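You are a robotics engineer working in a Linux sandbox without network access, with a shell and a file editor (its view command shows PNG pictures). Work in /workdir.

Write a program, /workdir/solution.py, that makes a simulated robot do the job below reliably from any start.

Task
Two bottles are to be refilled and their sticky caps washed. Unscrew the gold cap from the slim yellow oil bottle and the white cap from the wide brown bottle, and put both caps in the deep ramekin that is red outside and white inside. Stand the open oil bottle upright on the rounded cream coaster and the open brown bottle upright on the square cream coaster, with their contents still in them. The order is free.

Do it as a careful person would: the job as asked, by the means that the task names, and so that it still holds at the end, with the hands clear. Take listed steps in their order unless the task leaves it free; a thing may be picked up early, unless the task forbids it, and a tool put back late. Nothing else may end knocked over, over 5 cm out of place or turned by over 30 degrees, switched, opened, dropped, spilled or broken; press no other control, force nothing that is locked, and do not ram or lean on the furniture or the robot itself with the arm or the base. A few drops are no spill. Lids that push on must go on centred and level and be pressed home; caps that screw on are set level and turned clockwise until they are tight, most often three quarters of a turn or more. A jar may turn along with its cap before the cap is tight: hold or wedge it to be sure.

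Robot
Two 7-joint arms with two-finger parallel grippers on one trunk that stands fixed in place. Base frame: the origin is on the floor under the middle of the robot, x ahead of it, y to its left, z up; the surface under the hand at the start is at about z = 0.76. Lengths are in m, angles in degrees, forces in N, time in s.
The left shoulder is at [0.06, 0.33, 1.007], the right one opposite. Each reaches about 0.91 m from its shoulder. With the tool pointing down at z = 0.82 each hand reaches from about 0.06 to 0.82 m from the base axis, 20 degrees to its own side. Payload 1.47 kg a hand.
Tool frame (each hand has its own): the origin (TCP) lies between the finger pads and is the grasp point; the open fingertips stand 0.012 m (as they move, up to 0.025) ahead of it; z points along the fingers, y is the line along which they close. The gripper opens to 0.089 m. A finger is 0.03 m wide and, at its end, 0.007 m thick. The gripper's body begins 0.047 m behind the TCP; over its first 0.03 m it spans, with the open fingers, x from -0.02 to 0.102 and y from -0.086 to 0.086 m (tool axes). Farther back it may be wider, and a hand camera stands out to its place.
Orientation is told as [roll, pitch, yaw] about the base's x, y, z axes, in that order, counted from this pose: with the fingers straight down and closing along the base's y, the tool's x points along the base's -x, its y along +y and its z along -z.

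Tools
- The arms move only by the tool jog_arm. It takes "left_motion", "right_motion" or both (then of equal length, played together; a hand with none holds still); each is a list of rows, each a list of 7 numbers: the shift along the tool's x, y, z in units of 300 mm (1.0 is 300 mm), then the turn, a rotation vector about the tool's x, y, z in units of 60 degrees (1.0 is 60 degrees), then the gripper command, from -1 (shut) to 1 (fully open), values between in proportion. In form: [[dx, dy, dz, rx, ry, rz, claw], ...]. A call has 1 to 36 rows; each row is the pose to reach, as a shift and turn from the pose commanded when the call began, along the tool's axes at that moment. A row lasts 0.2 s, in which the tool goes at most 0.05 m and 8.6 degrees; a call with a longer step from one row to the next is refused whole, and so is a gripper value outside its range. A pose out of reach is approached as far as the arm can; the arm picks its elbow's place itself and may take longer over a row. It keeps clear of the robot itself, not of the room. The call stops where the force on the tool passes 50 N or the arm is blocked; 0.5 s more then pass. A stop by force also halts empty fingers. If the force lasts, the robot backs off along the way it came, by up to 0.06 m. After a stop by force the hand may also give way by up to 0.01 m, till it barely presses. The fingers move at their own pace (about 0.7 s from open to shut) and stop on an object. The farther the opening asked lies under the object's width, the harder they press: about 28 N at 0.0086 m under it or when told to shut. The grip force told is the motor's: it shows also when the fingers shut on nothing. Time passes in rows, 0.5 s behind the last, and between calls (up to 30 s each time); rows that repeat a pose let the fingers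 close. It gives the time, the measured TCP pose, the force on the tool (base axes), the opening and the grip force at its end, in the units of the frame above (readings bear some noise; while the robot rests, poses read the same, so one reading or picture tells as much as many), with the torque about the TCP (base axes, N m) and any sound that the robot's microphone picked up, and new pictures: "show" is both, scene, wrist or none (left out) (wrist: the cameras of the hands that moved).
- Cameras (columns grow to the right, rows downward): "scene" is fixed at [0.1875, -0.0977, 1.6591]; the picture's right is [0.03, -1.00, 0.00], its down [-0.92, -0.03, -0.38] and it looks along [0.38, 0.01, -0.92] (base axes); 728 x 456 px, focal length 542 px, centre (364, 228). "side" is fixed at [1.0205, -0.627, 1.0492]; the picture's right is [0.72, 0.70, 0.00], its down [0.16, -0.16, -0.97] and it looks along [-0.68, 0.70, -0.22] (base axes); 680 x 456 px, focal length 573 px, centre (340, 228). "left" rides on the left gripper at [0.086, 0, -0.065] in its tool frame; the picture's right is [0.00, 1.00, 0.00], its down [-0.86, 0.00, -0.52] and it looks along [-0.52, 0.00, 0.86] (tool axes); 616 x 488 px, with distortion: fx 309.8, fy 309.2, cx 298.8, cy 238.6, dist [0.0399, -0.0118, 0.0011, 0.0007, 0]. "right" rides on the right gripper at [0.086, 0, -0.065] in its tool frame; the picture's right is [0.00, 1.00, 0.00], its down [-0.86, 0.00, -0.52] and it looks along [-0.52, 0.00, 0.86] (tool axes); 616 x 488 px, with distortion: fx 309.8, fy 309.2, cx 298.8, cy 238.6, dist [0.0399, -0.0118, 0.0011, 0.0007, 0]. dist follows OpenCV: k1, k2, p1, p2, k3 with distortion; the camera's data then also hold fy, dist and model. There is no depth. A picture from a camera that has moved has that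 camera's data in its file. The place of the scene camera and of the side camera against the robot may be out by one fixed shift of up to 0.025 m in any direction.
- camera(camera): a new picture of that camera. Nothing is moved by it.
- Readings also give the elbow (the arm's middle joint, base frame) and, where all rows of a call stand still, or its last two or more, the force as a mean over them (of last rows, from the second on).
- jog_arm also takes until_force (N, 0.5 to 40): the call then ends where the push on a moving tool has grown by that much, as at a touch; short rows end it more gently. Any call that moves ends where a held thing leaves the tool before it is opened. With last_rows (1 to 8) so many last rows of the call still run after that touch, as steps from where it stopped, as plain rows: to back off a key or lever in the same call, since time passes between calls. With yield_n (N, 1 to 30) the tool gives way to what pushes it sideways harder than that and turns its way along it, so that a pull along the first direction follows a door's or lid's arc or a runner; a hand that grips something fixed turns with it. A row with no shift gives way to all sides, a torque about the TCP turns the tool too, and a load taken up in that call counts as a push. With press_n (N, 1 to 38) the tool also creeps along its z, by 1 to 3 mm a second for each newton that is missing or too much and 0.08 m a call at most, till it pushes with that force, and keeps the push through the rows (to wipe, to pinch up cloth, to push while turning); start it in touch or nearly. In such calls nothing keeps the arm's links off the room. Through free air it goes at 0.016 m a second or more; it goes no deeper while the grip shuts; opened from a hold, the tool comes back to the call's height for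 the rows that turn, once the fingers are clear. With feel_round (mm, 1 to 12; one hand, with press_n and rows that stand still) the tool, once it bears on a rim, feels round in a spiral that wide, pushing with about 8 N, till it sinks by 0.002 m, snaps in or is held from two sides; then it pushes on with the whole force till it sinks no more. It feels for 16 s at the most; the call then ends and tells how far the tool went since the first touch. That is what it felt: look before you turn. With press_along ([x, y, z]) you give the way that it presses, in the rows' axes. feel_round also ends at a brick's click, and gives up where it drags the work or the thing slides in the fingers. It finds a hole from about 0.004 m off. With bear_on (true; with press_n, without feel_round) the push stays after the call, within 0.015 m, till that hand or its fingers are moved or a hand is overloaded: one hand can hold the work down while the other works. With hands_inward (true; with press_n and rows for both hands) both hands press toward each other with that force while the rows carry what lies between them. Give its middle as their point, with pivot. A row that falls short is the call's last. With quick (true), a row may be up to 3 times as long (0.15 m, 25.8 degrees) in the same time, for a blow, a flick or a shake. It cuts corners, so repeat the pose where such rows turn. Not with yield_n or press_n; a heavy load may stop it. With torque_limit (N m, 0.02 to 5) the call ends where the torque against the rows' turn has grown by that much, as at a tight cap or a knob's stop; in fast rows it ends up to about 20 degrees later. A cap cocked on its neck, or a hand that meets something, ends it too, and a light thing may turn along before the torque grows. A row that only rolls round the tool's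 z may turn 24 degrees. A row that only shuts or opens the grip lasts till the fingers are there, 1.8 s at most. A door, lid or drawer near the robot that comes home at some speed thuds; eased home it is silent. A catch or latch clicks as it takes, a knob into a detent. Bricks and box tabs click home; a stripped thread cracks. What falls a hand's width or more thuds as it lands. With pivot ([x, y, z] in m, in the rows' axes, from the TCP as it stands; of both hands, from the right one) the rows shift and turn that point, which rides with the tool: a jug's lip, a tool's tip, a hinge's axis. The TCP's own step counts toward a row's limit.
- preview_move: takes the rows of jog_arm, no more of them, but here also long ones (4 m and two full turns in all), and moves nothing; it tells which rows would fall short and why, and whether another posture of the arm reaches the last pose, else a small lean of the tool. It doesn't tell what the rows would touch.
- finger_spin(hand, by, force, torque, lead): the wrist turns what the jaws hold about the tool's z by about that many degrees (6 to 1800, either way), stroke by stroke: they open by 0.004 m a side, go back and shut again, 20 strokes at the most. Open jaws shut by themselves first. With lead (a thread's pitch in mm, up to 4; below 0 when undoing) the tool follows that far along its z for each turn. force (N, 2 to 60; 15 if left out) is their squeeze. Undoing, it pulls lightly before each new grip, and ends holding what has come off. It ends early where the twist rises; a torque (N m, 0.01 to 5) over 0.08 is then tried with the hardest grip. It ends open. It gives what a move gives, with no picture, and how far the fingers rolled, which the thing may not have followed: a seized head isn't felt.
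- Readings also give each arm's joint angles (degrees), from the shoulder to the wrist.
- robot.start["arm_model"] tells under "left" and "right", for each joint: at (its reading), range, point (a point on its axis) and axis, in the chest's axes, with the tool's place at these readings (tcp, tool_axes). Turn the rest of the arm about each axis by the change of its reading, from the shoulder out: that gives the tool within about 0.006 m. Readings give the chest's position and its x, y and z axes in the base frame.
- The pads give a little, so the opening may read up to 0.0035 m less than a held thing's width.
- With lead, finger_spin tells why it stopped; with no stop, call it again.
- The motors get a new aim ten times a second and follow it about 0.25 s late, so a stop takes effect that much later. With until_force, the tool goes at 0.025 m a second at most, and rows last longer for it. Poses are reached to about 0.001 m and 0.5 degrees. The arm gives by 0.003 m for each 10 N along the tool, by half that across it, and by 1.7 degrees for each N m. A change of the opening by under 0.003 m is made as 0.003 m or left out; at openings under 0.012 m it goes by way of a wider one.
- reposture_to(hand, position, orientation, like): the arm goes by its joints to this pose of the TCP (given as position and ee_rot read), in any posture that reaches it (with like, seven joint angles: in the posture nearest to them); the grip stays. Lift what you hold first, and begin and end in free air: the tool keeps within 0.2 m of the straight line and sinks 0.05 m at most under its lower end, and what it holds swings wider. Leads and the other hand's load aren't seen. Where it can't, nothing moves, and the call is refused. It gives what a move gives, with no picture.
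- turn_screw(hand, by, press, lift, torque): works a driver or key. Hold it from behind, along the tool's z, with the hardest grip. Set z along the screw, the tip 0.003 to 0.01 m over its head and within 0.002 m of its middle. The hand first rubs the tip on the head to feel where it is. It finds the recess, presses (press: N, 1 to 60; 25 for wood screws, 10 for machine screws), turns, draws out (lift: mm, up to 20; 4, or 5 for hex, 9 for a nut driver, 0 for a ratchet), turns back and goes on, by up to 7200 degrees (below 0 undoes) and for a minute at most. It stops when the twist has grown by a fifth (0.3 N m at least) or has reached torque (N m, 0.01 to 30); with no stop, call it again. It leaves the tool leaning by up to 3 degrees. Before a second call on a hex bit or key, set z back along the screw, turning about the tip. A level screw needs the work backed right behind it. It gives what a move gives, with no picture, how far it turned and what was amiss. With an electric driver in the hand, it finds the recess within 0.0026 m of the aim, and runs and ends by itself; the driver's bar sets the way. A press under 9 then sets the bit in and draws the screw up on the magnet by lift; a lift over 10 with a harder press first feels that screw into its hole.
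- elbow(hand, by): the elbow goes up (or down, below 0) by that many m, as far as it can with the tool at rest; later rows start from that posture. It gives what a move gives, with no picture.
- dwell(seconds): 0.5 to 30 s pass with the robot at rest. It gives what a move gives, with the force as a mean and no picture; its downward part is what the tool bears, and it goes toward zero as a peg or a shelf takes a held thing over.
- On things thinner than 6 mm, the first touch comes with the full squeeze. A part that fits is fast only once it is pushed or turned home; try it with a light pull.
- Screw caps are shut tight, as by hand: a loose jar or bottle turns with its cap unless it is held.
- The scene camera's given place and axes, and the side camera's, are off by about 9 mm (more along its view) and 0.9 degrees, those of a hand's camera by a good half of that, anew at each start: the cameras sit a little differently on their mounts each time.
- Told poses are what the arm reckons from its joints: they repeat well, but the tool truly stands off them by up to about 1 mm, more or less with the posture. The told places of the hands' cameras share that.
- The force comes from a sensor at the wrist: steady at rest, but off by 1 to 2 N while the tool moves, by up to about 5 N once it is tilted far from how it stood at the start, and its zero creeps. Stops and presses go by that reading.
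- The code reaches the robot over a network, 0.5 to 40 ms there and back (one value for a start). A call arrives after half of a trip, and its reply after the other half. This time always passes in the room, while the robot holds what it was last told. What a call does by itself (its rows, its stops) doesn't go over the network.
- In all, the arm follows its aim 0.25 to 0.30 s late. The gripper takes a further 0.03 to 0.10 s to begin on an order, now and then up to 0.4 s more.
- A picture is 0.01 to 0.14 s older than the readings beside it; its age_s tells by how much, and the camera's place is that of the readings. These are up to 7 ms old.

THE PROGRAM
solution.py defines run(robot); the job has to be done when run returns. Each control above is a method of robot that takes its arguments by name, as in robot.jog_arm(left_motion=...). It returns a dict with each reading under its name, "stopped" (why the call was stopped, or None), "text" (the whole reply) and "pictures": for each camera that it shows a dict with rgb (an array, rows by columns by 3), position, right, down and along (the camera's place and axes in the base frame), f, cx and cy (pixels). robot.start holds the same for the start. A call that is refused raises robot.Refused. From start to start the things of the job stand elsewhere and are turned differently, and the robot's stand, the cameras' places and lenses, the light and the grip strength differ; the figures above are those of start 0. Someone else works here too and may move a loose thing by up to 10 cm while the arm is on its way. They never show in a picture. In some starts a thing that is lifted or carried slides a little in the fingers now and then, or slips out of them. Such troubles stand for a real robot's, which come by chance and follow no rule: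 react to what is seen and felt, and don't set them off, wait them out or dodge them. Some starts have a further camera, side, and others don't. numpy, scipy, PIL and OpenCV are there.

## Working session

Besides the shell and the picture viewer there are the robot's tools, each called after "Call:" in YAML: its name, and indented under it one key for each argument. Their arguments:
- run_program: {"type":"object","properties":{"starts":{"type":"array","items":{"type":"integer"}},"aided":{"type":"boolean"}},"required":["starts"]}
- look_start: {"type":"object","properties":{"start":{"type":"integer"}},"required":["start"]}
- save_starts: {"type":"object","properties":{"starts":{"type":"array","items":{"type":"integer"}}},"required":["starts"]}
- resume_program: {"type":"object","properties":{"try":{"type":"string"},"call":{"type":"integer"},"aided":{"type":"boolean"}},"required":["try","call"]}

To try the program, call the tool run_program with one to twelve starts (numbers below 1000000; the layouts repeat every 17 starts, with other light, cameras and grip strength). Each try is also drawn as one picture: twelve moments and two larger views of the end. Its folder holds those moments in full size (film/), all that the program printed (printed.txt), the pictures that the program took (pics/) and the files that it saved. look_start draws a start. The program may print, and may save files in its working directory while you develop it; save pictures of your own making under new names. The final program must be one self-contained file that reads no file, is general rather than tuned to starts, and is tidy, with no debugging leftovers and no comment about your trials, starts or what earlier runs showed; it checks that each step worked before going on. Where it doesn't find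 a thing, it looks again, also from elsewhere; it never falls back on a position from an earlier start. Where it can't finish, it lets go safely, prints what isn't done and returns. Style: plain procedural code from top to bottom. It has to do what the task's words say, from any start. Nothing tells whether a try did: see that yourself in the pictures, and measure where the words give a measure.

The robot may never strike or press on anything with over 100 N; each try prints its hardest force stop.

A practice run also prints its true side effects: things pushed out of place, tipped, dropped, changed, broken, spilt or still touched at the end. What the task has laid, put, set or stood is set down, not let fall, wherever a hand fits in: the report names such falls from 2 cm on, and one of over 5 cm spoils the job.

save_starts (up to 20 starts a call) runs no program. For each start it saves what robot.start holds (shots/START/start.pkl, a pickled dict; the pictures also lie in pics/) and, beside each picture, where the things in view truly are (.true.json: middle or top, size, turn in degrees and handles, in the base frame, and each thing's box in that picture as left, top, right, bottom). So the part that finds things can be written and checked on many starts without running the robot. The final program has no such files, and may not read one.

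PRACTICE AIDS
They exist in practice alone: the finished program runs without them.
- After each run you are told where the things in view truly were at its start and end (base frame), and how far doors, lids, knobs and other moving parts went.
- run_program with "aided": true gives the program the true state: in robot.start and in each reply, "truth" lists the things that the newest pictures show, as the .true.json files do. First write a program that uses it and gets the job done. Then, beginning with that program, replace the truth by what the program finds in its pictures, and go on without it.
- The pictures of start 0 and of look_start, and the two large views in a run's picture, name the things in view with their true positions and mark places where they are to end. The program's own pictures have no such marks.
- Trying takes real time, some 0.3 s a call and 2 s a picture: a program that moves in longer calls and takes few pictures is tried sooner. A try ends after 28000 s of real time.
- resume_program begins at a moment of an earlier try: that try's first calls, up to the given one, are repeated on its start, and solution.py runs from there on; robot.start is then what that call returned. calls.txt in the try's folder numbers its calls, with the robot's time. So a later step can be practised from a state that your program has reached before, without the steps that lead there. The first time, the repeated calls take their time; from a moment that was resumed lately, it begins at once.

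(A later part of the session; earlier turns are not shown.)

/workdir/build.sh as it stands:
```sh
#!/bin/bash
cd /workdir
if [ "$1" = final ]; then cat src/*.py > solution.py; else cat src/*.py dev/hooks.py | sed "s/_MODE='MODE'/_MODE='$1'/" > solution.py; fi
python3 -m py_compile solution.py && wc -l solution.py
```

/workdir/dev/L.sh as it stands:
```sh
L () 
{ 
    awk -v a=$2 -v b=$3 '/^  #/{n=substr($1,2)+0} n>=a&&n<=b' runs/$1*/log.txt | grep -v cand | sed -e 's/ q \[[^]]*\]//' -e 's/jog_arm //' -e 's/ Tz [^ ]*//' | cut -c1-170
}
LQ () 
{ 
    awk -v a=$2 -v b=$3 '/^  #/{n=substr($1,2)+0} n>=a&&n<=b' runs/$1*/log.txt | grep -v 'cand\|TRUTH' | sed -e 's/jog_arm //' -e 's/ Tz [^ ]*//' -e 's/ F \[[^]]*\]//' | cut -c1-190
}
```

```bash
cd /workdir && . dev/L.sh; L 019_start72 100 121; L 019_start72 171 176; ./build.sh move
```

```text
  #100 t=209.3 right [0.5803, -0.3006, 0.9091] [0.0, -0.3, 65.9] w 0.0445 27.7 F [-1.1, 0.5, 0.4]   
  #101 t=211.8 right [0.5782, -0.3019, 0.9091] [-0.2, -0.2, 144.3] w 0.0445 27.6 F [-7.0, 0.7, 1.1]   
      TRUTH brown bottle [0.577, -0.306, 0.831] -> [0.582, -0.304, 0.832] tilt 2
      TRUTH white cap [0.578, -0.307, 0.891] -> [0.584, -0.306, 0.892] tilt 3
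  #102 t=212.7 right [0.578, -0.3025, 0.9114] [-0.2, -0.1, 144.3] w 0.0445 27.8 F [-6.0, 0.0, -2.0]   
  #103 t=213.7 dwell right [0.578, -0.3025, 0.9113] [-0.2, -0.1, 144.3] w 0.0445 28.2 F [-6.4, 0.1, -2.0]   
  #104 t=214.7 right [0.5784, -0.3018, 0.9094] [-0.2, -0.2, 144.4] w 0.0445 27.7 F [-7.7, 0.2, 2.1]   
  #105 t=216.4 right [0.5788, -0.3022, 0.9094] [-0.1, -0.2, 144.5] w 0.0562 0.5 F [0.0, -0.1, -0.7]   
      TRUTH brown bottle [0.582, -0.304, 0.832] -> [0.576, -0.307, 0.832] tilt 2
      TRUTH white cap [0.584, -0.305, 0.892] -> [0.577, -0.308, 0.892] tilt 2
  #106 t=217.9 right [0.5792, -0.3003, 0.9098] [-0.6, 0.0, 65.4] w 0.0562 0.0 F [0.6, 0.1, 0.1]   
  #107 t=219.4 right [0.5796, -0.3006, 0.9107] [-0.8, -0.2, 65.5] w 0.0445 27.8 F [2.6, -1.6, 0.8]   
  #108 t=222.0 right [0.5775, -0.3009, 0.9101] [0.1, 0.1, 144.4] w 0.0445 27.8 F [-3.9, -1.4, 1.9]   
      TRUTH brown bottle [0.576, -0.307, 0.832] -> [0.581, -0.303, 0.832] tilt 2
      TRUTH white cap [0.576, -0.308, 0.891] -> [0.582, -0.304, 0.892] tilt 2
  #109 t=222.9 right [0.5766, -0.3016, 0.9126] [0.1, 0.2, 144.4] w 0.0445 27.0 F [-3.9, -1.8, -1.7]   
  #110 t=223.9 dwell right [0.5767, -0.3015, 0.9127] [0.1, 0.2, 144.4] w 0.0445 28.1 F [-3.8, -1.9, -1.4]   
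> lift_cap brown bottle [0.5776, -0.3012, 0.9353]
  #111 t=225.1 right [0.5778, -0.3009, 0.9155] [0.4, 0.3, 145.3] w 0.0445 27.8 F [-1.8, -1.2, 1.1] {'until_force': 4} STOP stopped in row 3 (right hand): the force on the
      TRUTH brown bottle [0.581, -0.304, 0.834] -> [0.582, -0.304, 0.837] tilt 1
      TRUTH white cap [0.582, -0.305, 0.894] -> [0.583, -0.304, 0.897] tilt 1
< lift_cap False
  #112 t=226.0 right [0.5782, -0.2999, 0.9119] [0.0, -0.1, 144.3] w 0.0445 27.8 F [-3.7, -1.3, 4.0]   
      TRUTH brown bottle [0.582, -0.304, 0.837] -> [0.582, -0.303, 0.833] tilt 1
      TRUTH white cap [0.583, -0.304, 0.897] -> [0.583, -0.303, 0.893] tilt 1
  #113 t=227.3 right [0.5786, -0.3, 0.9107] [-0.4, 0.2, 144.3] w 0.0562 0.0 F [0.6, -0.4, -0.1]   
      TRUTH brown bottle [0.582, -0.303, 0.833] -> [0.581, -0.305, 0.837] tilt 1
      TRUTH white cap [0.583, -0.303, 0.893] -> [0.582, -0.305, 0.897] tilt 1
  #114 t=228.9 right [0.578, -0.3012, 0.9101] [-0.2, -0.3, 64.0] w 0.0562 0.2 F [0.4, -0.1, -0.3]   
  #115 t=230.2 right [0.58, -0.3034, 0.9114] [-0.4, -0.2, 63.8] w 0.0445 28.3 F [5.0, -2.6, -0.2]   
  #116 t=232.7 right [0.5797, -0.3021, 0.9121] [0.3, 0.1, 141.9] w 0.0452 28.0 F [7.6, 1.7, 0.2]   
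      TRUTH brown bottle [0.579, -0.305, 0.836] -> [0.574, -0.303, 0.838] tilt 11
      TRUTH white cap [0.58, -0.304, 0.896] -> [0.569, -0.293, 0.897] tilt 11
  #117 t=233.6 right [0.58, -0.3004, 0.9168] [-0.5, 0.3, 143.8] w 0.0452 27.4 F [6.3, 1.3, -0.1]   
      TRUTH white cap [0.569, -0.293, 0.897] -> [0.568, -0.291, 0.901] tilt 11
  #118 t=234.7 dwell right [0.5796, -0.3006, 0.917] [-0.6, 0.2, 144.0] w 0.0452 27.8 F [5.9, 1.6, -0.7]   
> lift_cap brown bottle [0.5776, -0.3012, 0.9361]
  #119 t=236.6 right [0.5781, -0.3019, 0.936] [-0.3, -0.1, 144.1] w 0.0452 28.2 F [0.7, -0.1, -0.4] {'until_force': 4}  
      TRUTH brown bottle [0.574, -0.303, 0.838] -> [0.579, -0.299, 0.837] tilt 11
      TRUTH white cap [0.568, -0.292, 0.901] -> [0.566, -0.293, 0.92] tilt 11
< lift_cap True
< unscrew None
  #120 t=237.9 left [0.5778, -0.3005, 0.824] [-1.0, -60.5, -73.5] w 0.0889 0.0 F [-0.1, 0.6, 0.4]   
      MOVED brown bottle [0.579, -0.299, 0.837] -> [0.582, -0.311, 0.831] tilt 0
      TRUTH brown bottle [0.579, -0.299, 0.837] -> [0.582, -0.311, 0.831] tilt 0
  #121 t=240.4 left [0.5426, -0.1756, 0.9575] [-0.9, -60.4, -73.6] w 0.0889 0.2 F [-0.2, 0.2, 0.3]   
  #171 t=311.9 right [0.6069, 0.126, 0.8828] [-0.2, 11.9, -140.2] w 0.0505 0.0 F [0.6, -0.4, 0.2] {'until_force': 4}  
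  #172 t=313.4 right [0.607, 0.1257, 0.8826] [-0.2, 11.9, -140.2] w 0.0236 28.2 F [1.0, -0.3, 0.0]   
< pick_up True
> carry_to [0.72, -0.22]
    route [0.6093, 0.1281] ([0.52, -0.02], 0.008) [0.72, -0.22]
  #173 t=314.8 right [0.6056, 0.1271, 0.9125] [-0.2, 11.9, -140.2] w 0.0236 28.2 F [0.9, 0.2, -1.6]   
      TRUTH oil bottle [0.609, 0.128, 0.816] -> [0.608, 0.129, 0.846] tilt 0
      TRUTH gold cap [0.609, 0.128, 0.868] -> [0.608, 0.129, 0.898] tilt 0
  #174 t=317.3 right [0.5169, -0.021, 0.912] [-0.3, 12.3, -145.9] w 0.0 22.5 F [0.9, -0.5, -0.4]  STOP stopped in row 10 (right hand): the held thing left the tool; the c
      TRUTH oil bottle [0.608, 0.129, 0.846] -> [0.536, 0.012, 0.816] tilt 0
      TRUTH gold cap [0.608, 0.129, 0.898] -> [0.536, 0.012, 0.868] tilt 0
< carry_to False
  #175 t=318.8 right [0.5164, -0.0209, 0.9119] [-0.3, 12.2, -145.9] w 0.0521 0.1 F [0.6, -0.1, -0.3]   
  #176 t=320.1 right [0.5066, -0.0287, 0.9696] [-0.3, 12.3, -145.9] w 0.0521 0.1 F [0.8, 0.2, 0.0]   
< move_bottle None
> locate oil bottle
1392 solution.py
```

Call:
run_program:
  starts: [74,75,76,77]
  aided: true

```text
start 74: the program ran to its end; ended at 441 s after 246 calls; force stops 0; side effects: none; picture: runs/020_start74/film.png
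truly, at the start (base frame, m): oil bottle middle [0.51, 0.058, 0.816], turned 5.0 degrees; lid middle [0.51, 0.058, 0.868], turned 5.0 degrees; ramekin middle [0.579, -0.103, 0.783], turned -4.0 degrees; vitamin bottle middle [0.672, 0.009, 0.823], turned -96.0 degrees; lid middle [0.672, 0.009, 0.88], turned -96.0 degrees; round clay coaster middle [0.337, -0.202, 0.764], turned -43.0 degrees; square clay coaster middle [0.747, -0.287, 0.764], turned -159.0 degrees; used paper towel middle [0.344, 0.197, 0.765], its own corners [[0.296, 0.228, 0.763], [0.341, 0.14, 0.765], [0.392, 0.166, 0.763], [0.347, 0.254, 0.764]], 100% lying open; wheel speed dial middle [0.412, 0.281, 0.799], turned to 0.0 degrees (shut 0.0, open 180.0); wheel head middle [0.408, 0.346, 0.841], turned -90.0 degrees; used paper towel middle [0.334, 0.221, 0.77], its own corners [[0.289, 0.283, 0.769], [0.352, 0.145, 0.768], [0.379, 0.159, 0.771], [0.316, 0.297, 0.771]], 90% lying open; clear plastic film middle [0.388, 0.001, 0.773], its own corners [[0.304, 0.071, 0.76], [0.291, -0.049, 0.76], [0.472, -0.069, 0.76], [0.486, 0.048, 0.76]], 99% lying open; cardboard box middle [0.426, 0.286, 0.801], turned -71.0 degrees; splash pan middle [0.408, 0.346, 0.827], turned -79.0 degrees; clay mould tube middle [0.521, 0.195, 0.784], turned -90.0 degrees; clear parts tray middle [0.386, -0.005, 0.769], turned -90.0 degrees
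truly, at the end (base frame, m): oil bottle middle [0.338, -0.203, 0.824], turned -11.0 degrees; lid middle [0.578, -0.105, 0.795], turned -4.0 degrees; ramekin middle [0.579, -0.104, 0.783], turned -4.0 degrees; vitamin bottle middle [0.749, -0.288, 0.831], turned -125.0 degrees; lid middle [0.577, -0.104, 0.777], turned 175.0 degrees; round clay coaster middle [0.337, -0.202, 0.764], turned -43.0 degrees; square clay coaster middle [0.747, -0.287, 0.764], turned -159.0 degrees; wheel head middle [0.408, 0.346, 0.841], turned -90.0 degrees; power station handle middle [0.492, 0.62, 0.964], turned to 80.0 degrees (shut 0.0, open 90.0); splash pan middle [0.408, 0.346, 0.827], turned -79.0 degrees; orange paint pot middle [0.439, 0.635, 0.917], turned -90.0 degrees; small paintbrush middle [0.463, 0.621, 0.91], turned 3.0 degrees; blue paint pot middle [0.471, 0.646, 0.917], turned -90.0 degrees; mini pottery wheel middle [0.408, 0.346, 0.796], turned -79.0 degrees; pottery wheel cord middle [0.408, 0.511, 0.786]; yellow paint pot middle [0.503, 0.656, 0.917], turned -90.0 degrees
truly, parts that move: wheel speed dial turns from 0 (shut) to 180 (open) degrees: 0 at the start, 0 to 0 on the way, 0 at the end; power station handle turns from 0 (shut) to 90 (open) degrees: 80 at the start, 80 to 80 on the way, 80 at the end; tea light carton lid turns from 0 (shut) to 170 (open) degrees: -0 at the start, -0 to -0 on the way, -0 at the end

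start 75: the program ran to its end; ended at 402 s after 216 calls; force stops 0; side effects: none; picture: runs/020_start75/film.png
truly, at the start (base frame, m): oil bottle middle [0.663, 0.096, 0.816], turned -174.0 degrees; lid middle [0.663, 0.096, 0.868], turned -174.0 degrees; ramekin middle [0.779, -0.107, 0.783], turned 43.0 degrees; vitamin bottle middle [0.636, 0.003, 0.823], turned -57.0 degrees; lid middle [0.636, 0.003, 0.88], turned -57.0 degrees; round clay coaster middle [0.457, -0.352, 0.764], turned -174.0 degrees; square clay coaster middle [0.737, -0.298, 0.764], turned 180.0 degrees; used paper towel middle [0.444, 0.247, 0.765], its own corners [[0.396, 0.277, 0.763], [0.442, 0.19, 0.765], [0.492, 0.216, 0.763], [0.447, 0.304, 0.764]], 100% lying open; clear plastic film middle [0.488, 0.051, 0.773], its own corners [[0.404, 0.121, 0.76], [0.391, 0.001, 0.76], [0.572, -0.019, 0.76], [0.586, 0.098, 0.76]], 99% lying open; used paper towel middle [0.434, 0.271, 0.77], its own corners [[0.39, 0.333, 0.769], [0.452, 0.195, 0.768], [0.479, 0.209, 0.771], [0.417, 0.347, 0.771]], 90% lying open; clear parts tray middle [0.486, 0.045, 0.769], turned -90.0 degrees; wheel speed dial middle [0.512, 0.331, 0.799], turned to 0.0 degrees (shut 0.0, open 180.0); instruction leaflet middle [0.477, 0.039, 0.76], its own corners [[0.388, 0.097, 0.76], [0.408, -0.041, 0.76], [0.566, -0.018, 0.76], [0.546, 0.12, 0.76]], 100% lying open; wheel head middle [0.508, 0.396, 0.841], turned -90.0 degrees; cardboard box middle [0.526, 0.336, 0.801], turned -71.0 degrees; vase shaping guide middle [0.466, 0.317, 0.767], turned -90.0 degrees
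truly, at the end (base frame, m): oil bottle middle [0.454, -0.351, 0.824], turned 148.0 degrees; lid middle [0.779, -0.107, 0.795], turned 170.0 degrees; ramekin middle [0.775, -0.107, 0.783], turned 43.0 degrees; vitamin bottle middle [0.737, -0.298, 0.831], turned -84.0 degrees; lid middle [0.778, -0.105, 0.777], turned -121.0 degrees; round clay coaster middle [0.457, -0.352, 0.764], turned -174.0 degrees; square clay coaster middle [0.737, -0.298, 0.764], turned 180.0 degrees; wheel head middle [0.508, 0.396, 0.841], turned -90.0 degrees; splash pan middle [0.508, 0.396, 0.827], turned -79.0 degrees; smeared foil scrap middle [0.391, 0.379, 0.764], its own corners [[0.369, 0.407, 0.763], [0.375, 0.347, 0.763], [0.413, 0.351, 0.763], [0.407, 0.411, 0.763]], 100% lying open; mini pottery wheel middle [0.508, 0.396, 0.796], turned -79.0 degrees; clay comb middle [0.44, 0.394, 0.764], turned -90.0 degrees; wheel speed dial middle [0.512, 0.331, 0.799], turned to 0.0 degrees (shut 0.0, open 180.0); bowl shaping guide middle [0.481, 0.331, 0.767], turned -90.0 degrees; vase shaping guide middle [0.466, 0.317, 0.767], turned -90.0 degrees; used paper towel middle [0.434, 0.271, 0.77], its own corners [[0.39, 0.333, 0.769], [0.452, 0.195, 0.768], [0.479, 0.209, 0.771], [0.417, 0.347, 0.771]], 90% lying open
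truly, parts that move: wheel speed dial turns from 0 (shut) to 180 (open) degrees: 0 at the start, 0 to 0 on the way, 0 at the end; tea light carton lid turns from 0 (shut) to 170 (open) degrees: -0 at the start, -0 to -0 on the way, -0 at the end

start 76: the program ran to its end; ended at 436 s after 232 calls; force stops 0; side effects: none; picture: runs/020_start76/film.png
truly, at the start (base frame, m): oil bottle middle [0.544, 0.096, 0.816], turned -1.0 degrees; lid middle [0.544, 0.096, 0.868], turned -1.0 degrees; ramekin middle [0.444, -0.118, 0.783], turned -116.0 degrees; vitamin bottle middle [0.672, 0.059, 0.823], turned -96.0 degrees; lid middle [0.672, 0.059, 0.88], turned -96.0 degrees; round clay coaster middle [0.319, -0.272, 0.764], turned 76.0 degrees; square clay coaster middle [0.769, -0.3, 0.764], turned 41.0 degrees; clear plastic film middle [0.388, 0.051, 0.773], its own corners [[0.304, 0.121, 0.76], [0.291, 0.001, 0.76], [0.472, -0.019, 0.76], [0.486, 0.098, 0.76]], 99% lying open; clay mould tube middle [0.521, 0.245, 0.784], turned -90.0 degrees; clear parts tray middle [0.386, 0.045, 0.769], turned -90.0 degrees; instruction leaflet middle [0.377, 0.039, 0.76], its own corners [[0.288, 0.097, 0.76], [0.308, -0.041, 0.76], [0.466, -0.018, 0.76], [0.446, 0.12, 0.76]], 100% lying open; torn foil strip middle [0.594, 0.312, 0.832], turned -90.0 degrees; wheel speed dial middle [0.412, 0.331, 0.799], turned to 0.0 degrees (shut 0.0, open 180.0); used paper towel middle [0.344, 0.247, 0.765], its own corners [[0.296, 0.277, 0.763], [0.342, 0.19, 0.765], [0.392, 0.216, 0.763], [0.347, 0.304, 0.764]], 100% lying open; clay press cap middle [0.596, 0.333, 0.848], turned -71.0 degrees; clay press middle [0.538, 0.271, 0.788], turned -71.0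 degrees
truly, at the end (base frame, m): oil bottle middle [0.319, -0.27, 0.824], turned -28.0 degrees; lid middle [0.444, -0.12, 0.795], turned 18.0 degrees; ramekin middle [0.445, -0.119, 0.783], turned -117.0 degrees; vitamin bottle middle [0.77, -0.301, 0.831], turned -129.0 degrees; lid middle [0.445, -0.119, 0.777], turned -103.0 degrees; round clay coaster middle [0.319, -0.272, 0.764], turned 76.0 degrees; square clay coaster middle [0.769, -0.3, 0.764], turned 41.0 degrees; wheel head middle [0.408, 0.396, 0.841], turned -90.0 degrees; splash pan middle [0.408, 0.396, 0.827], turned -79.0 degrees; mini pottery wheel middle [0.408, 0.396, 0.796], turned -79.0 degrees; power station handle middle [0.493, 0.67, 0.964], turned to 80.0 degrees (shut 0.0, open 90.0); wheel speed dial middle [0.412, 0.331, 0.799], turned to 0.0 degrees (shut 0.0, open 180.0); orange paint pot lid middle [0.439, 0.686, 0.927], turned to -0.0 degrees (shut 0.0, open 150.0); orange paint pot middle [0.439, 0.685, 0.917], turned -90.0 degrees; small paintbrush middle [0.463, 0.671, 0.91], turned 3.0 degrees; clay lump middle [0.571, 0.423, 0.86]
truly, parts that move: wheel speed dial turns from 0 (shut) to 180 (open) degrees: 0 at the start, 0 to 0 on the way, 0 at the end; power station handle turns from 0 (shut) to 90 (open) degrees: 80 at the start, 80 to 80 on the way, 80 at the end; orange paint pot lid turns from 0 (shut) to 150 (open) degrees: -0 at the start, -0 to -0 on the way, -0 at the end; tea light carton lid turns from 0 (shut) to 170 (open) degrees: -0 at the start, -0 to -0 on the way, -0 at the end

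start 77: the program ran to its end; ended at 402 s after 217 calls; force stops 0; side effects: none; picture: runs/020_start77/film.png
truly, at the start (base frame, m): oil bottle middle [0.593, 0.088, 0.816], turned 78.0 degrees; lid middle [0.593, 0.088, 0.868], turned 78.0 degrees; ramekin middle [0.662, -0.053, 0.783], turned 76.0 degrees; vitamin bottle middle [0.722, 0.059, 0.823], turned -96.0 degrees; lid middle [0.722, 0.059, 0.88], turned -96.0 degrees; round clay coaster middle [0.496, -0.085, 0.764], turned 110.0 degrees; square clay coaster middle [0.696, -0.244, 0.764], turned -130.0 degrees; clear plastic film middle [0.438, 0.051, 0.773], its own corners [[0.354, 0.121, 0.76], [0.341, 0.001, 0.76], [0.522, -0.019, 0.76], [0.536, 0.098, 0.76]], 99% lying open; clear parts tray middle [0.436, 0.045, 0.769], turned -90.0 degrees; instruction leaflet middle [0.427, 0.039, 0.76], its own corners [[0.338, 0.097, 0.76], [0.358, -0.041, 0.76], [0.516, -0.018, 0.76], [0.496, 0.12, 0.76]], 100% lying open; used paper towel middle [0.394, 0.247, 0.765], its own corners [[0.346, 0.277, 0.763], [0.392, 0.19, 0.765], [0.442, 0.216, 0.763], [0.397, 0.304, 0.764]], 100% lying open; used paper towel middle [0.384, 0.271, 0.77], its own corners [[0.34, 0.333, 0.769], [0.402, 0.195, 0.768], [0.429, 0.209, 0.771], [0.367, 0.347, 0.771]], 90% lying open; wheel head middle [0.458, 0.396, 0.841], turned -90.0 degrees; wheel speed dial middle [0.462, 0.331, 0.799], turned to 0.0 degrees (shut 0.0, open 180.0); splash pan middle [0.458, 0.396, 0.827], turned -79.0 degrees; vase shaping guide middle [0.416, 0.317, 0.767], turned -90.0 degrees
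truly, at the end (base frame, m): oil bottle middle [0.497, -0.083, 0.824], turned 70.0 degrees; lid middle [0.661, -0.054, 0.795], turned 15.0 degrees; ramekin middle [0.662, -0.053, 0.783], turned 76.0 degrees; vitamin bottle middle [0.696, -0.243, 0.831], turned -119.0 degrees; lid middle [0.662, -0.053, 0.777], turned -148.0 degrees; round clay coaster middle [0.496, -0.085, 0.764], turned 110.0 degrees; square clay coaster middle [0.696, -0.244, 0.764], turned -130.0 degrees; wheel head middle [0.458, 0.396, 0.841], turned -90.0 degrees; splash pan middle [0.458, 0.396, 0.827], turned -79.0 degrees; mini pottery wheel middle [0.458, 0.396, 0.796], turned -79.0 degrees; wheel speed dial middle [0.462, 0.331, 0.799], turned to 0.0 degrees (shut 0.0, open 180.0); smeared foil scrap middle [0.341, 0.379, 0.764], its own corners [[0.319, 0.407, 0.763], [0.325, 0.347, 0.763], [0.363, 0.351, 0.763], [0.357, 0.411, 0.763]], 100% lying open; clay comb middle [0.39, 0.394, 0.764], turned -90.0 degrees; power station handle middle [0.543, 0.67, 0.964], turned to 80.0 degrees (shut 0.0, open 90.0); cardboard box middle [0.476, 0.336, 0.801], turned -71.0 degrees; small paintbrush middle [0.513, 0.671, 0.91], turned 3.0 degrees
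truly, parts that move: wheel speed dial turns from 0 (shut) to 180 (open) degrees: 0 at the start, 0 to 0 on the way, 0 at the end; power station handle turns from 0 (shut) to 90 (open) degrees: 80 at the start, 80 to 80 on the way, 80 at the end; tea light carton lid turns from 0 (shut) to 170 (open) degrees: -0 at the start, -0 to -0 on the way, -0 at the end
```

```bash
cd /workdir && ls && cat build.sh && python3 dev/brief.py 020 | head -120
```

```text
__pycache__
build.sh
dev
pics
runs
shots
solution.py
src
src_v1
src_v2
src_v3
src_v4
src_v5
start0
view
#!/bin/bash
cd /workdir
if [ "$1" = final ]; then cat src/*.py > solution.py; else cat src/*.py dev/hooks.py | sed "s/_MODE='MODE'/_MODE='$1'/" > solution.py; fi
python3 -m py_compile solution.py && wc -l solution.py
== runs/020_start74 move_b#20 steady#33 unscre#39 
INJECT move ramekin [ 0.578 -0.104] [ 0.5  -0.14] lift_c#68 put_in#73 no:ramek#77 [roomiest_roll -30#81] 
   #89 MOVED white cap [0.577, -0.103, 0.787] -> [0.577, -0.104, 0.777] tilt 0
 move_b#102 no:squar#114 move_b#123 
   #129 STOP stopped in row 7 (right hand): the held thing left the tool; the commanded pose is now the measured one
 [carry_to False#129] move_b#135 steady#147 unscre#153 lift_c#182 put_in#187 [roomiest_roll -30#187] move_b#209 no:round#221 no:squar#241 no:round#241
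== runs/020_start75 
INJECT move brown bottle [0.636 0.002] [ 0.7  -0.04] move_b#20 steady#32 
INJECT move square coaster [ 0.737 -0.299] [ 0.78 -0.34] unscre#38 lift_c#67 put_in#72 
   #81 MOVED white cap [0.778, -0.106, 0.787] -> [0.781, -0.104, 0.777] tilt 0
 move_b#94 no:squar#106 move_b#115 
INJECT move ramekin [ 0.774 -0.108] [ 0.74 -0.1 ] no:round#127 steady#132 unscre#138 lift_c#167 put_in#172 no:squar#211 no:round#211
== runs/020_start76 move_b#20 
INJECT move round coaster [ 0.32  -0.272] [ 0.34 -0.2 ] 
INJECT move ramekin [ 0.444 -0.118] [ 0.4 -0.1] steady#32 unscre#38 lift_c#67 put_in#72 
   #85 MOVED white cap [0.445, -0.119, 0.789] -> [0.445, -0.119, 0.777] tilt 0
 move_b#98 no:squar#110 move_b#119 steady#131 unscre#137 lift_c#166 put_in#171 move_b#195 no:round#207 no:squar#227 no:round#227
== runs/020_start77 move_b#20 no:squar#32 steady#38 unscre#44 
INJECT move ramekin [ 0.664 -0.052] [ 0.64 -0.14] lift_c#73 put_in#78 [roomiest_roll -30#78] 
   #91 MOVED white cap [0.662, -0.053, 0.787] -> [0.661, -0.053, 0.777] tilt 0
 move_b#106 steady#118 unscre#124 lift_c#153 put_in#158 move_b#180 no:round#192 no:squar#212 no:round#212
```

```bash
cd /workdir && cat src/a_head.py src/b_vision.py
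```

```text
"""Open two bottles, put their caps in the ramekin and stand them on their coasters.

The right hand looks, carries and unscrews from above.  The left hand steadies
the standing bottle from the side.  Lengths are in m, angles in degrees, and
heights named h are measured from the table.
"""
from itertools import combinations
from types import SimpleNamespace

import cv2
import numpy as np
from scipy import ndimage
from scipy.optimize import least_squares
from scipy.spatial.transform import Rotation

UP = np.array([0.0, 0.0, 1.0])
TOOL_DOWN = np.diag([-1.0, 1.0, -1.0])
FULL_OPEN = 0.089
ROUGH_TABLE = 0.76

# Shapes.  body: (h, radius) of a turned shape; rims: (h, radius) of circles that show all round;
# corners: radii of a coaster's corners; cues: (colour, h, inner radius, outer radius, weight) of
# flat rings; least: the colour fit and the edge fit from which the shape counts as seen.
BROWN_BODY = [(0.002, 0.0335), (0.070, 0.0335), (0.080, 0.0325), (0.090, 0.029), (0.102, 0.0215)]
OIL_BODY = [(0.002, 0.020), (0.066, 0.020), (0.075, 0.0185), (0.084, 0.0145), (0.092, 0.009)]
BROWN_CUES = [('brown', 0.082, 0.023, 0.032, 1.0), ('brown', 0.082, 0.045, 0.060, -0.7)]
OIL_CUES = [('yellow', 0.076, 0.0, 0.018, 0.8), ('yellow', 0.076, 0.030, 0.045, -0.8)]
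COASTER_CUES = [('plain', 0.008, 0.0, 0.030, 1.0), ('plain', 0.008, 0.050, 0.062, -0.8)]
SHAPES = {
    'brown bottle': dict(
        body=BROWN_BODY + [(0.110, 0.0225), (0.129, 0.0225)], rims=[(0.129, 0.0222)], least=(0.5, 0.33),
        cues=BROWN_CUES + [('white', 0.129, 0.0, 0.020, 0.5), ('white', 0.129, 0.030, 0.040, -0.3)]),
    'open brown bottle': dict(
        body=BROWN_BODY + [(0.107, 0.023), (0.108, 0.0192), (0.126, 0.0192)],
        rims=[(0.126, 0.018), (0.107, 0.0235)], least=(0.45, 0.265),
        cues=BROWN_CUES + [('dark', 0.126, 0.0, 0.015, 0.4), ('dark', 0.126, 0.040, 0.050, -0.3)]),
    'oil bottle': dict(
        body=OIL_BODY + [(0.100, 0.012), (0.116, 0.012)], rims=[(0.116, 0.0118)], least=(0.5, 0.22),
        cues=OIL_CUES + [('yellow', 0.104, 0.0, 0.011, 0.3), ('yellow', 0.116, 0.018, 0.028, -0.2)]),
    'open oil bottle': dict(
        body=OIL_BODY + [(0.096, 0.012), (0.097, 0.009), (0.113, 0.009)],
        rims=[(0.113, 0.008), (0.096, 0.0128)], least=(0.48, 0.22),
        cues=OIL_CUES + [('yellow', 0.095, 0.0, 0.010, 0.2)]),
    'ramekin': dict(
        body=[(0.002, 0.039), (0.034, 0.0425), (0.036, 0.044), (0.046, 0.044)],
        rims=[(0.046, 0.0433)], least=(0.65, 0.22),
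        cues=[('red', 0.046, 0.0425, 0.0455, 1.2), ('red', 0.046, 0.024, 0.036, -1.2),
              ('red', 0.046, 0.056, 0.066, -0.4)]),
    'white cap': dict(
        body=[(0.0, 0.0225), (0.019, 0.0225)], rims=[(0.019, 0.0222)], least=(0.4, 0.3),
        cues=[('white', 0.019, 0.0, 0.020, 1.0), ('white', 0.019, 0.028, 0.036, -0.8)]),
    'gold cap': dict(
        body=[(0.0, 0.012), (0.016, 0.012)], rims=[(0.016, 0.0118)], least=(0.42, 0.2),
        cues=[('gold', 0.012, 0.0, 0.011, 1.0), ('gold', 0.012, 0.018, 0.028, -0.8)]),
    'square coaster': dict(corners=[0.006, 0.006, 0.006, 0.006], least=(0.5, 0.4), cues=COASTER_CUES),
    'round coaster': dict(corners=[0.035, 0.016, 0.016, 0.035], least=(0.5, 0.38), cues=COASTER_CUES),
}
COASTER_HALF, COASTER_HEIGHT = 0.035, 0.008
RAMEKIN_FLOOR, RAMEKIN_HEIGHT = 0.0075, 0.046
CAPS = {'brown bottle': 'white cap', 'oil bottle': 'gold cap'}
COASTERS = {'brown bottle': 'square coaster', 'oil bottle': 'round coaster'}
# How far the fingers reach down past the top of a cap, and of a bottle that they carry.
CAP_GRIP, BOTTLE_GRIP = 0.011, 0.016
# The ramekin tapers: with their tips below this h the fingers cannot open off the white cap.
FINGERS_IN_RAMEKIN = 0.025
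# At this h the right hand passes over everything on the table.
CROSSING = 0.19
# A bottle this close to a spot counts as standing on it.
ON_SPOT = 0.010
# Fingers that shut further than this hold nothing.
EMPTY_GRIP = 0.010
# How far a cap rises in one turn, and in all.
THREAD_LEAD, THREAD_RISE = 0.0035, 0.004
UNKNOWN_HEIGHT = 0.09
# An edge is probed this many pixels outside it, inside it and deep inside it.
PROBES = (1.0, -2.0, -5.0)

# The left hand steadies a bottle leaning this far, which leaves its camera just clear of the table.
HOLD_LEAN, HOLD_HEIGHT = 60.0, 0.060
# The right hand swings this far to each side without meeting the left.
STROKE = 40.0
LEFT_REST = np.array([0.33, 0.42, 1.12])
LEFT_REST_POSTURE = [10, -40, -10, 122, -8, 95, -160]
RIGHT_POSTURE = [0, 0, 0, 110, 0, 55, 0]
# Where the right hand looks from to take in the whole table: x, y, h, azimuth, lean.
SURVEY = [(0.43, -0.30, 0.31, 0, 12), (0.66, -0.30, 0.31, -15, 31), (0.70, -0.08, 0.31, 15, 20),
          (0.58, 0.08, 0.31, 50, 25), (0.40, 0.02, 0.31, 100, 15), (0.53, -0.10, 0.36, 20, 3),
          (0.42, -0.17, 0.31, -50, 25)]

# The plan of the table is a grid over the area that the arms can work in.
CELL = 0.002
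PLAN_X, PLAN_Y = np.meshgrid(np.arange(0.16, 1.0, CELL), np.arange(-0.58, 0.44, CELL), indexing='ij')
PLAN = np.stack([PLAN_X, PLAN_Y], -1)


class Trouble(Exception):
    """A step has failed in a way that cannot be mended."""


# ---------------------------------------------------------------- geometry

def turn(axis, angle):
    return Rotation.from_euler(axis, angle, degrees=True).as_matrix()


def heading(azimuth):
    a = np.radians(azimuth)
    return np.stack([np.cos(a), np.sin(a), 0 * a], -1)


def azimuth_of(vector):
    return np.degrees(np.arctan2(vector[1], vector[0]))


def distance(a, b):
    return np.linalg.norm(np.asarray(a)[..., :2] - np.asarray(b)[..., :2], axis=-1)


def over(xy, z):
    xy = np.asarray(xy, float)[..., :2]
    return np.concatenate([xy, np.broadcast_to(np.asarray(z, float)[..., None], xy.shape[:-1] + (1,))], -1)


def overhand(azimuth, lean=0.0, roll=0.0):
    """Tool axes with the fingers leaning toward the azimuth and the camera on that side, or rolled off it."""
    return turn('z', azimuth) @ turn('y', -lean) @ turn('z', 180 + roll) @ TOOL_DOWN


def underhand(azimuth, lean):
    """Tool axes with the fingers leaning toward the azimuth and the camera beneath them."""
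    return turn('z', azimuth) @ turn('y', -lean) @ TOOL_DOWN


def fingertip(opening):
    """How far the fingertips stand ahead of the tool point; the fingers swing on links."""
    return np.sqrt(0.055 ** 2 - (opening / 2 - 0.009) ** 2) - 0.030


def hand_balls(opening):
    """A hand with its camera and wrist as balls (x, y, z, radius) in its tool frame."""
    fingers = ((opening / 2 + 0.005, -0.005, 0.02), (opening / 2 + 0.028, -0.055, 0.02), (0.025, -0.08, 0.035))
    return np.array([(0.088, 0, -0.078, 0.022), (0.055, 0, -0.105, 0.015),
                     (0, 0, -0.13, 0.05), (0, 0, -0.19, 0.045), (0, 0, -0.25, 0.05)]
                    + [(0, side * y, z, radius) for side in (-1, 1) for y, z, radius in fingers])


def size_of(shape):
    """Radius and height."""
    if 'corners' in SHAPES[shape]:
        return COASTER_HALF * np.sqrt(2), COASTER_HEIGHT
    heights, radii = np.array(SHAPES[shape]['body']).T
    return radii.max(), heights.max()


def top_width(shape):
    return 2 * SHAPES[shape]['body'][-1][1]


def blur(image, sigma):
    return cv2.GaussianBlur(image, (0, 0), sigma)


def ramp(value, none, full):
    return np.clip((value - none) / (full - none), 0, 1)


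# ---------------------------------------------------------------- cameras

def camera_axes(view):
    return np.array([view['right'], view['down'], view['along']])


def project(view, points):
    local = (np.asarray(points) - view['position']) @ camera_axes(view).T
    depth = np.maximum(local[..., 2], 1e-3)
    x, y = local[..., 0] / depth, local[..., 1] / depth
    k1, k2, p1, p2, k3 = view['dist']
    r2 = np.minimum(x * x + y * y, 2.5)
    gain = 1 + r2 * (k1 + r2 * (k2 + r2 * k3))
    u = x * gain + 2 * p1 * x * y + p2 * (r2 + 2 * x * x)
    v = y * gain + p1 * (r2 + 2 * y * y) + 2 * p2 * x * y
    return np.clip(np.stack([view['f'] * u + view['cx'], view['fy'] * v + view['cy']], -1), -9000, 9000)


def sight_lines(view, pixels):
    matrix = np.array([[view['f'], 0, view['cx']], [0, view['fy'], view['cy']], [0, 0, 1]])
    flat = cv2.undistortPoints(np.asarray(pixels, float).reshape(-1, 1, 2), matrix, np.array(view['dist']))
    return over(flat.reshape(-1, 2), 1.0)


def meet_level(view, lines, z):
    rays = lines @ camera_axes(view)
    return (view['position'] + rays * ((z - view['position'][2]) / rays[:, 2:]))[:, :2]


def sample(image, pixels):
    pixels = pixels.astype(np.float32)
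    return cv2.remap(image, pixels[..., 0], pixels[..., 1], cv2.INTER_LINEAR)


def remounted(view, mount):
    """The view with its camera shifted and turned by the six numbers of the mount's error."""
    axes = camera_axes(view)
    right, down, along = Rotation.from_rotvec(mount[3:6]).as_matrix().T @ axes
    return dict(view, position=view['position'] + mount[:3] @ axes, right=right, down=down, along=along)


def calibrate(views):
    """The mount's error and the table's level that make the table's speckles agree between views."""
    sift = cv2.SIFT_create(1200)
    marks = []
    for view in views:
        points, codes = sift.detectAndCompute(cv2.cvtColor(view['rgb'], cv2.COLOR_RGB2GRAY),
                                              view['clear'].astype(np.uint8))
        marks.append((sight_lines(view, [point.pt for point in points]), codes))
    spots = [meet_level(view, lines, ROUGH_TABLE) for view, (lines, _) in zip(views, marks)]
    pairs = []
    for i, j in combinations(range(len(views)), 2):
        near = (distance(spots[i][:, None], spots[j]) < 0.04).astype(np.uint8)
        found = cv2.BFMatcher().knnMatch(marks[i][1], marks[j][1], 2, near)
        good = [m[0] for m in found if len(m) == 2 and m[0].distance < 0.6 * m[1].distance]
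        if good:
            pairs.append((i, j, marks[i][0][[m.queryIdx for m in good]], marks[j][0][[m.trainIdx for m in good]]))
    if not pairs:
        raise Trouble('the pictures of the table do not match each other')

    def gaps(guess):
        moved = [remounted(view, guess) for view in views]
        return np.concatenate([meet_level(moved[i], a, guess[6]) - meet_level(moved[j], b, guess[6])
                               for i, j, a, b in pairs]).ravel()

    guess = np.r_[np.zeros(6), ROUGH_TABLE]
    for scale in (0.005, 0.0007):
        guess = least_squares(gaps, guess, loss='cauchy', f_scale=scale, x_scale=0.01).x
    if np.sum(np.abs(gaps(guess)) < 0.001) < 300:
        raise Trouble('the hand camera could not be calibrated')
    # The pictures tell the level to about 2 mm; within that, the table's nominal level is the better guess.
    table = guess[6] + np.clip(ROUGH_TABLE - guess[6], -0.002, 0.002)
    return least_squares(lambda mount: gaps(np.r_[mount, table]), guess[:6], loss='cauchy', f_scale=0.0007).x, table


def blot(view, mask, points):
    """Clear the mask where the hull of these points shows, unless it lies beside or behind the camera."""
    if ((points - view['position']) @ view['along']).min() > 0.02:
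        cv2.fillConvexPoly(mask, cv2.convexHull(project(view, points).reshape(-1, 2).astype(np.int32)), 0)


def blot_thing(view, mask, shape, foot):
    rings = [foot + h * UP + (r + 0.003) * heading(np.arange(0, 360, 20)) for h, r in SHAPES[shape]['body']]
    for pair in zip(rings, rings[1:]):
        blot(view, mask, np.array(pair))


def clear_of_fingers(view, place, axes, opening):
    """1 where the picture shows the room, 0 where the hand's own fingers are."""
    mask = np.ones(view['rgb'].shape[:2], np.float32)
    tip = fingertip(opening)
    for side in (-1, 1):
        for thick, front, back in ((0.016, tip + 0.003, tip - 0.045), (0.050, tip - 0.040, -0.050)):
            corners = [[x, side * (opening / 2 + y), z]
                       for x in (-0.018, 0.018) for y in (-0.003, thick) for z in (front, back)]
            blot(view, mask, np.array(corners) @ axes.T + place)
    return mask


def bare_table(views, table):
    """The cells of the plan where two views show the same speckles at the table's level."""
    layers = []
    for view in views:
        pixels = project(view, over(PLAN, table))
        grey = np.log(sample(blur(view['rgb'].mean(-1, dtype=np.float32), 0.6), pixels) + 20)
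        detail = blur(grey, 0.7) - blur(grey, 2.5)
        seen = ndimage.minimum_filter(sample(view['clear'], pixels), 7) > 0.5
        layers.append((detail, np.sqrt(blur(detail ** 2, 3) + 0.01 ** 2), seen))
    agreement = np.max([blur(a[0] * b[0], 3) / (a[1] * b[1]) * (a[2] & b[2])
                        for a, b in combinations(layers, 2)], axis=0)
    bare = ndimage.binary_opening(ndimage.median_filter(agreement, 7) > 0.62, iterations=4)
    labels, _ = ndimage.label(bare)
    return labels == 1 + np.argmax(np.bincount(labels.ravel(), minlength=2)[1:])


def table_colour(views, bare, table):
    samples = []
    for view in views:
        pixels = project(view, over(PLAN, table))
        samples.append(sample(blur(view['rgb'], 1.0), pixels)[bare & (sample(view['clear'], pixels) > 0.5)])
    return np.median(np.concatenate(samples), axis=0).astype(np.float32)


def classify(view, reference):
    """Add to the view how much each pixel looks like each colour, measured against the table's."""
    level = np.log((blur(view['rgb'].astype(np.float32), 1.0) + 3) / (reference + 3))
    light = level[..., 1]
    red, blue = level[..., 0] - light, level[..., 2] - light
    grain = np.sqrt(np.maximum(blur(light ** 2, 1.5) - blur(light, 1.5) ** 2, 0))
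    pale = ramp(blue, -0.02, 0.06) * ramp(red, 0.08, 0.03)
    view['colours'] = {
        'yellow': ramp(blue, -0.25, -0.45) * ramp(red, 0.32, 0.24) * ramp(red, -0.08, 0.0),
        'gold': ramp(blue, -0.25, -0.45) * ramp(red, 0.55, 0.4) * ramp(red, -0.08, 0.0),
        'brown': ramp(light, -0.5, -0.8) * ramp(red, 0.12, 0.25) * ramp(red, 0.8, 0.6),
        'red': ramp(red + 0.4 * blue, 0.06, 0.16),
        'dark': ramp(light, -0.6, -1.0),
        'white': pale * ramp(light, -0.9, -0.5) * ramp(grain, 0.10, 0.05),
        'plain': pale * ramp(light, -0.4, -0.1) * ramp(grain, 0.03, 0.012),
    }
    view['tones'] = np.dstack([light, 2 * red, 2 * blue])
    return view


# ---------------------------------------------------------------- finding things

def ring_kernel(inner, outer):
    steps = np.arange(-int(outer / CELL) - 1, int(outer / CELL) + 2) * CELL
    radius = np.hypot(*np.meshgrid(steps, steps))
    ring = ((radius >= inner) & (radius <= outer)).astype(np.float32)
    return ring / ring.sum()


def colour_evidence(shape, views, level):
    """For each cell of the plan, how well the colours fit the shape standing there."""
    total, weight = 0, 0
    for view in views:
        score, seen = 0, 1
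        for colour, h, inner, outer, factor in SHAPES[shape]['cues']:
            pixels = project(view, over(PLAN, level + h))
            clear = sample(view['clear'], pixels)
            kernel = ring_kernel(inner, outer)
            share = cv2.filter2D(clear, -1, kernel)
            score += factor * cv2.filter2D(clear * sample(view['colours'][colour], pixels), -1, kernel) / (share + 0.02)
            seen = np.minimum(seen, ramp(share, 0.3, 0.9) if factor > 0 else ramp(share, 0.1, 0.4))
        total, weight = total + score * seen, weight + seen
    return total / np.maximum(weight, min(len(views), 2) - 0.3)


def spaced(line, count):
    """Points evenly spread along a line, and points just ahead of them."""
    run = np.r_[0, np.cumsum(distance(line[1:], line[:-1]) + 1e-9)]
    marks = (np.arange(count) + 0.5) / count * run[-1]
    return [np.stack([np.interp(marks + ahead, run, column) for column in line.T], -1) for ahead in (0, 0.0005)]


def outline(shape, eye, yaw):
    """Points on the edges that a camera at eye (from the shape's foot) sees, and points just along them."""
    model = SHAPES[shape]
    if 'corners' in model:
        loop = np.concatenate([(COASTER_HALF - r) * np.sqrt(2) * heading(45 + 90 * k)
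                               + r * heading(90 * k + np.linspace(0, 90, 12))
                               for k, r in enumerate(model['corners'])])
        return spaced(np.vstack([loop, loop[:1]]) @ turn('z', yaw).T + COASTER_HEIGHT * UP, 80)
    # Seen from the eye, each slice of a turned shape covers a disc of the table.
    heights, radii = np.array(model['body']).T
    h = np.linspace(heights[0], heights[-1], 130)
    gain = eye[2] / (eye[2] - h)
    middles, sizes = np.hypot(*eye[:2]) * (gain - 1), np.interp(h, heights, radii) * gain
    far, near = (middles + sizes).max(), (middles - sizes).min()
    along = near + (far - near) * (1 - np.cos(np.linspace(0, np.pi, 120))) / 2
    widths = np.sqrt(np.maximum(sizes ** 2 - (along[:, None] - middles) ** 2, 0))
    half = np.c_[along, -widths.max(1), h[widths.argmax(1)]][1:-1]
    edges = [spaced(np.vstack([half, half[::-1] * [1, -1, 1], half[:1]]), 72)]
    for level, radius in model['rims']:
        grown = eye[2] / (eye[2] - level)
        ring = radius * grown * heading(np.linspace(0, 360, 73)) + [np.hypot(*eye[:2]) * (grown - 1), 0, level]
        points, onward = spaced(ring, 40)
        hidden = (np.hypot(points[:, :1] - middles, points[:, 1:2]) < sizes)[:, h > level + 0.002].any(1)
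        edges.append((points[~hidden], onward[~hidden]))
    points, onward = (np.concatenate(part) for part in zip(*edges))
    frame = turn('z', azimuth_of(-eye))
    return [eye + (over(p @ frame.T, 0.0) - eye) * (1 - points[:, 2:] / eye[2]) for p in (points, onward)]


def edge_evidence(shape, views, level, centre, shifts, yaw):
    """For each shift from centre, how sharp the pictures are on the outline and how calm within it."""
    total, count, whole = 0, 0, 0
    for view in views:
        foot = over(centre, level)
        points, onward = outline(shape, view['position'] - foot, yaw)
        along = project(view, foot + onward) - project(view, foot + points)
        normal = along[:, ::-1] * [-1, 1] / (np.linalg.norm(along, axis=1, keepdims=True) + 1e-9)
        pixels = project(view, foot + points + over(shifts, 0.0)[:, None])
        outside, inside, deep = (sample(view['tones'], pixels + step * normal) for step in PROBES)
        jump, ripple = np.linalg.norm(outside - inside, axis=-1), np.linalg.norm(inside - deep, axis=-1)
        seen = sample(view['clear'], pixels) > 0.5
        total += (seen * (jump / (jump + 0.2) - 0.7 * ripple / (ripple + 0.2))).sum(1)
        count, whole = count + seen.sum(1), max(whole, len(points))
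    return total / np.maximum(count, 0.6 * whole)


def square_of_shifts(step, count):
    steps = np.arange(-count, count + 1) * step
    return np.stack(np.meshgrid(steps, steps), -1).reshape(-1, 2)


def value_at(grid, xy):
    """The plan's grid read at these places."""
    cells = (np.asarray(xy)[..., :2] - PLAN[0, 0]) / CELL
    flat = ndimage.map_coordinates(grid, cells.reshape(-1, 2).T, order=1, mode='nearest')
    return flat.reshape(cells.shape[:-1])


def gap_to(cells):
    """For each cell of the plan, the distance to the nearest of these cells."""
    return ndimage.distance_transform_edt(~cells) * CELL


def fit_outline(shape, views, level, centre, colours):
    """The place near centre where the shape's outline fits best, and how well it fits there."""
    yaws, count = (np.arange(0, 360, 10.0), 10) if 'corners' in SHAPES[shape] else ([0.0], 18)
    for shifts in (square_of_shifts(0.014 / count, count), square_of_shifts(0.0003, 5)):
        edges = np.array([edge_evidence(shape, views, level, centre, shifts, yaw) for yaw in yaws])
        i, j = np.unravel_index(np.argmax(edges + 0.3 * value_at(colours, centre + shifts)), edges.shape)
        centre = centre + shifts[j]
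        yaws = yaws[i] + np.linspace(-6, 6, 7) if len(yaws) > 1 else yaws
    return centre, edges[i, j]


def peaks(grid, count):
    """The places of the highest few values of the plan's grid, well apart from each other."""
    grid, places = grid.copy(), []
    while len(places) < count and grid.max() > 0:
        places.append(PLAN[np.unravel_index(np.argmax(grid), grid.shape)])
        grid[distance(PLAN, places[-1]) < 0.04] = 0
    return places


def shows_rim(view, foot):
    """Whether the part of the rim that the view could show is where a ramekin at foot would have it."""
    rings = foot + RAMEKIN_HEIGHT * UP + np.linspace(0.040, 0.049, 19)[:, None, None] * heading(np.arange(0, 360, 5))
    pixels = project(view, rings)
    seen = sample(view['clear'], pixels).min(0) > 0.5
    return (sample(view['colours']['red'], pixels).max(0) > 0.5)[seen].sum() >= 0.7 * seen.sum()


def shows_cap_in_ramekin(view, cap, foot):
    """Whether the view shows the cap inside the ramekin that stands at foot."""
    shifts = square_of_shifts(0.001, 34)
    reach = np.linalg.norm(shifts, axis=1)
    if cap == 'white cap':
        return edge_evidence(cap, [view], foot[2] + RAMEKIN_FLOOR, foot[:2], shifts[reach < 0.0145], 0).max() > 0.28
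    # Glare can bleach all of the gold cap but its edge.
    mouth = project(view, foot + over(shifts[reach < 0.034], RAMEKIN_HEIGHT))[None]
    blue = sample(view['tones'], mouth)[..., 2]
    return sample(view['clear'], mouth).min() > 0.5 and np.median(blue) - np.percentile(blue, 1) > 0.42
```

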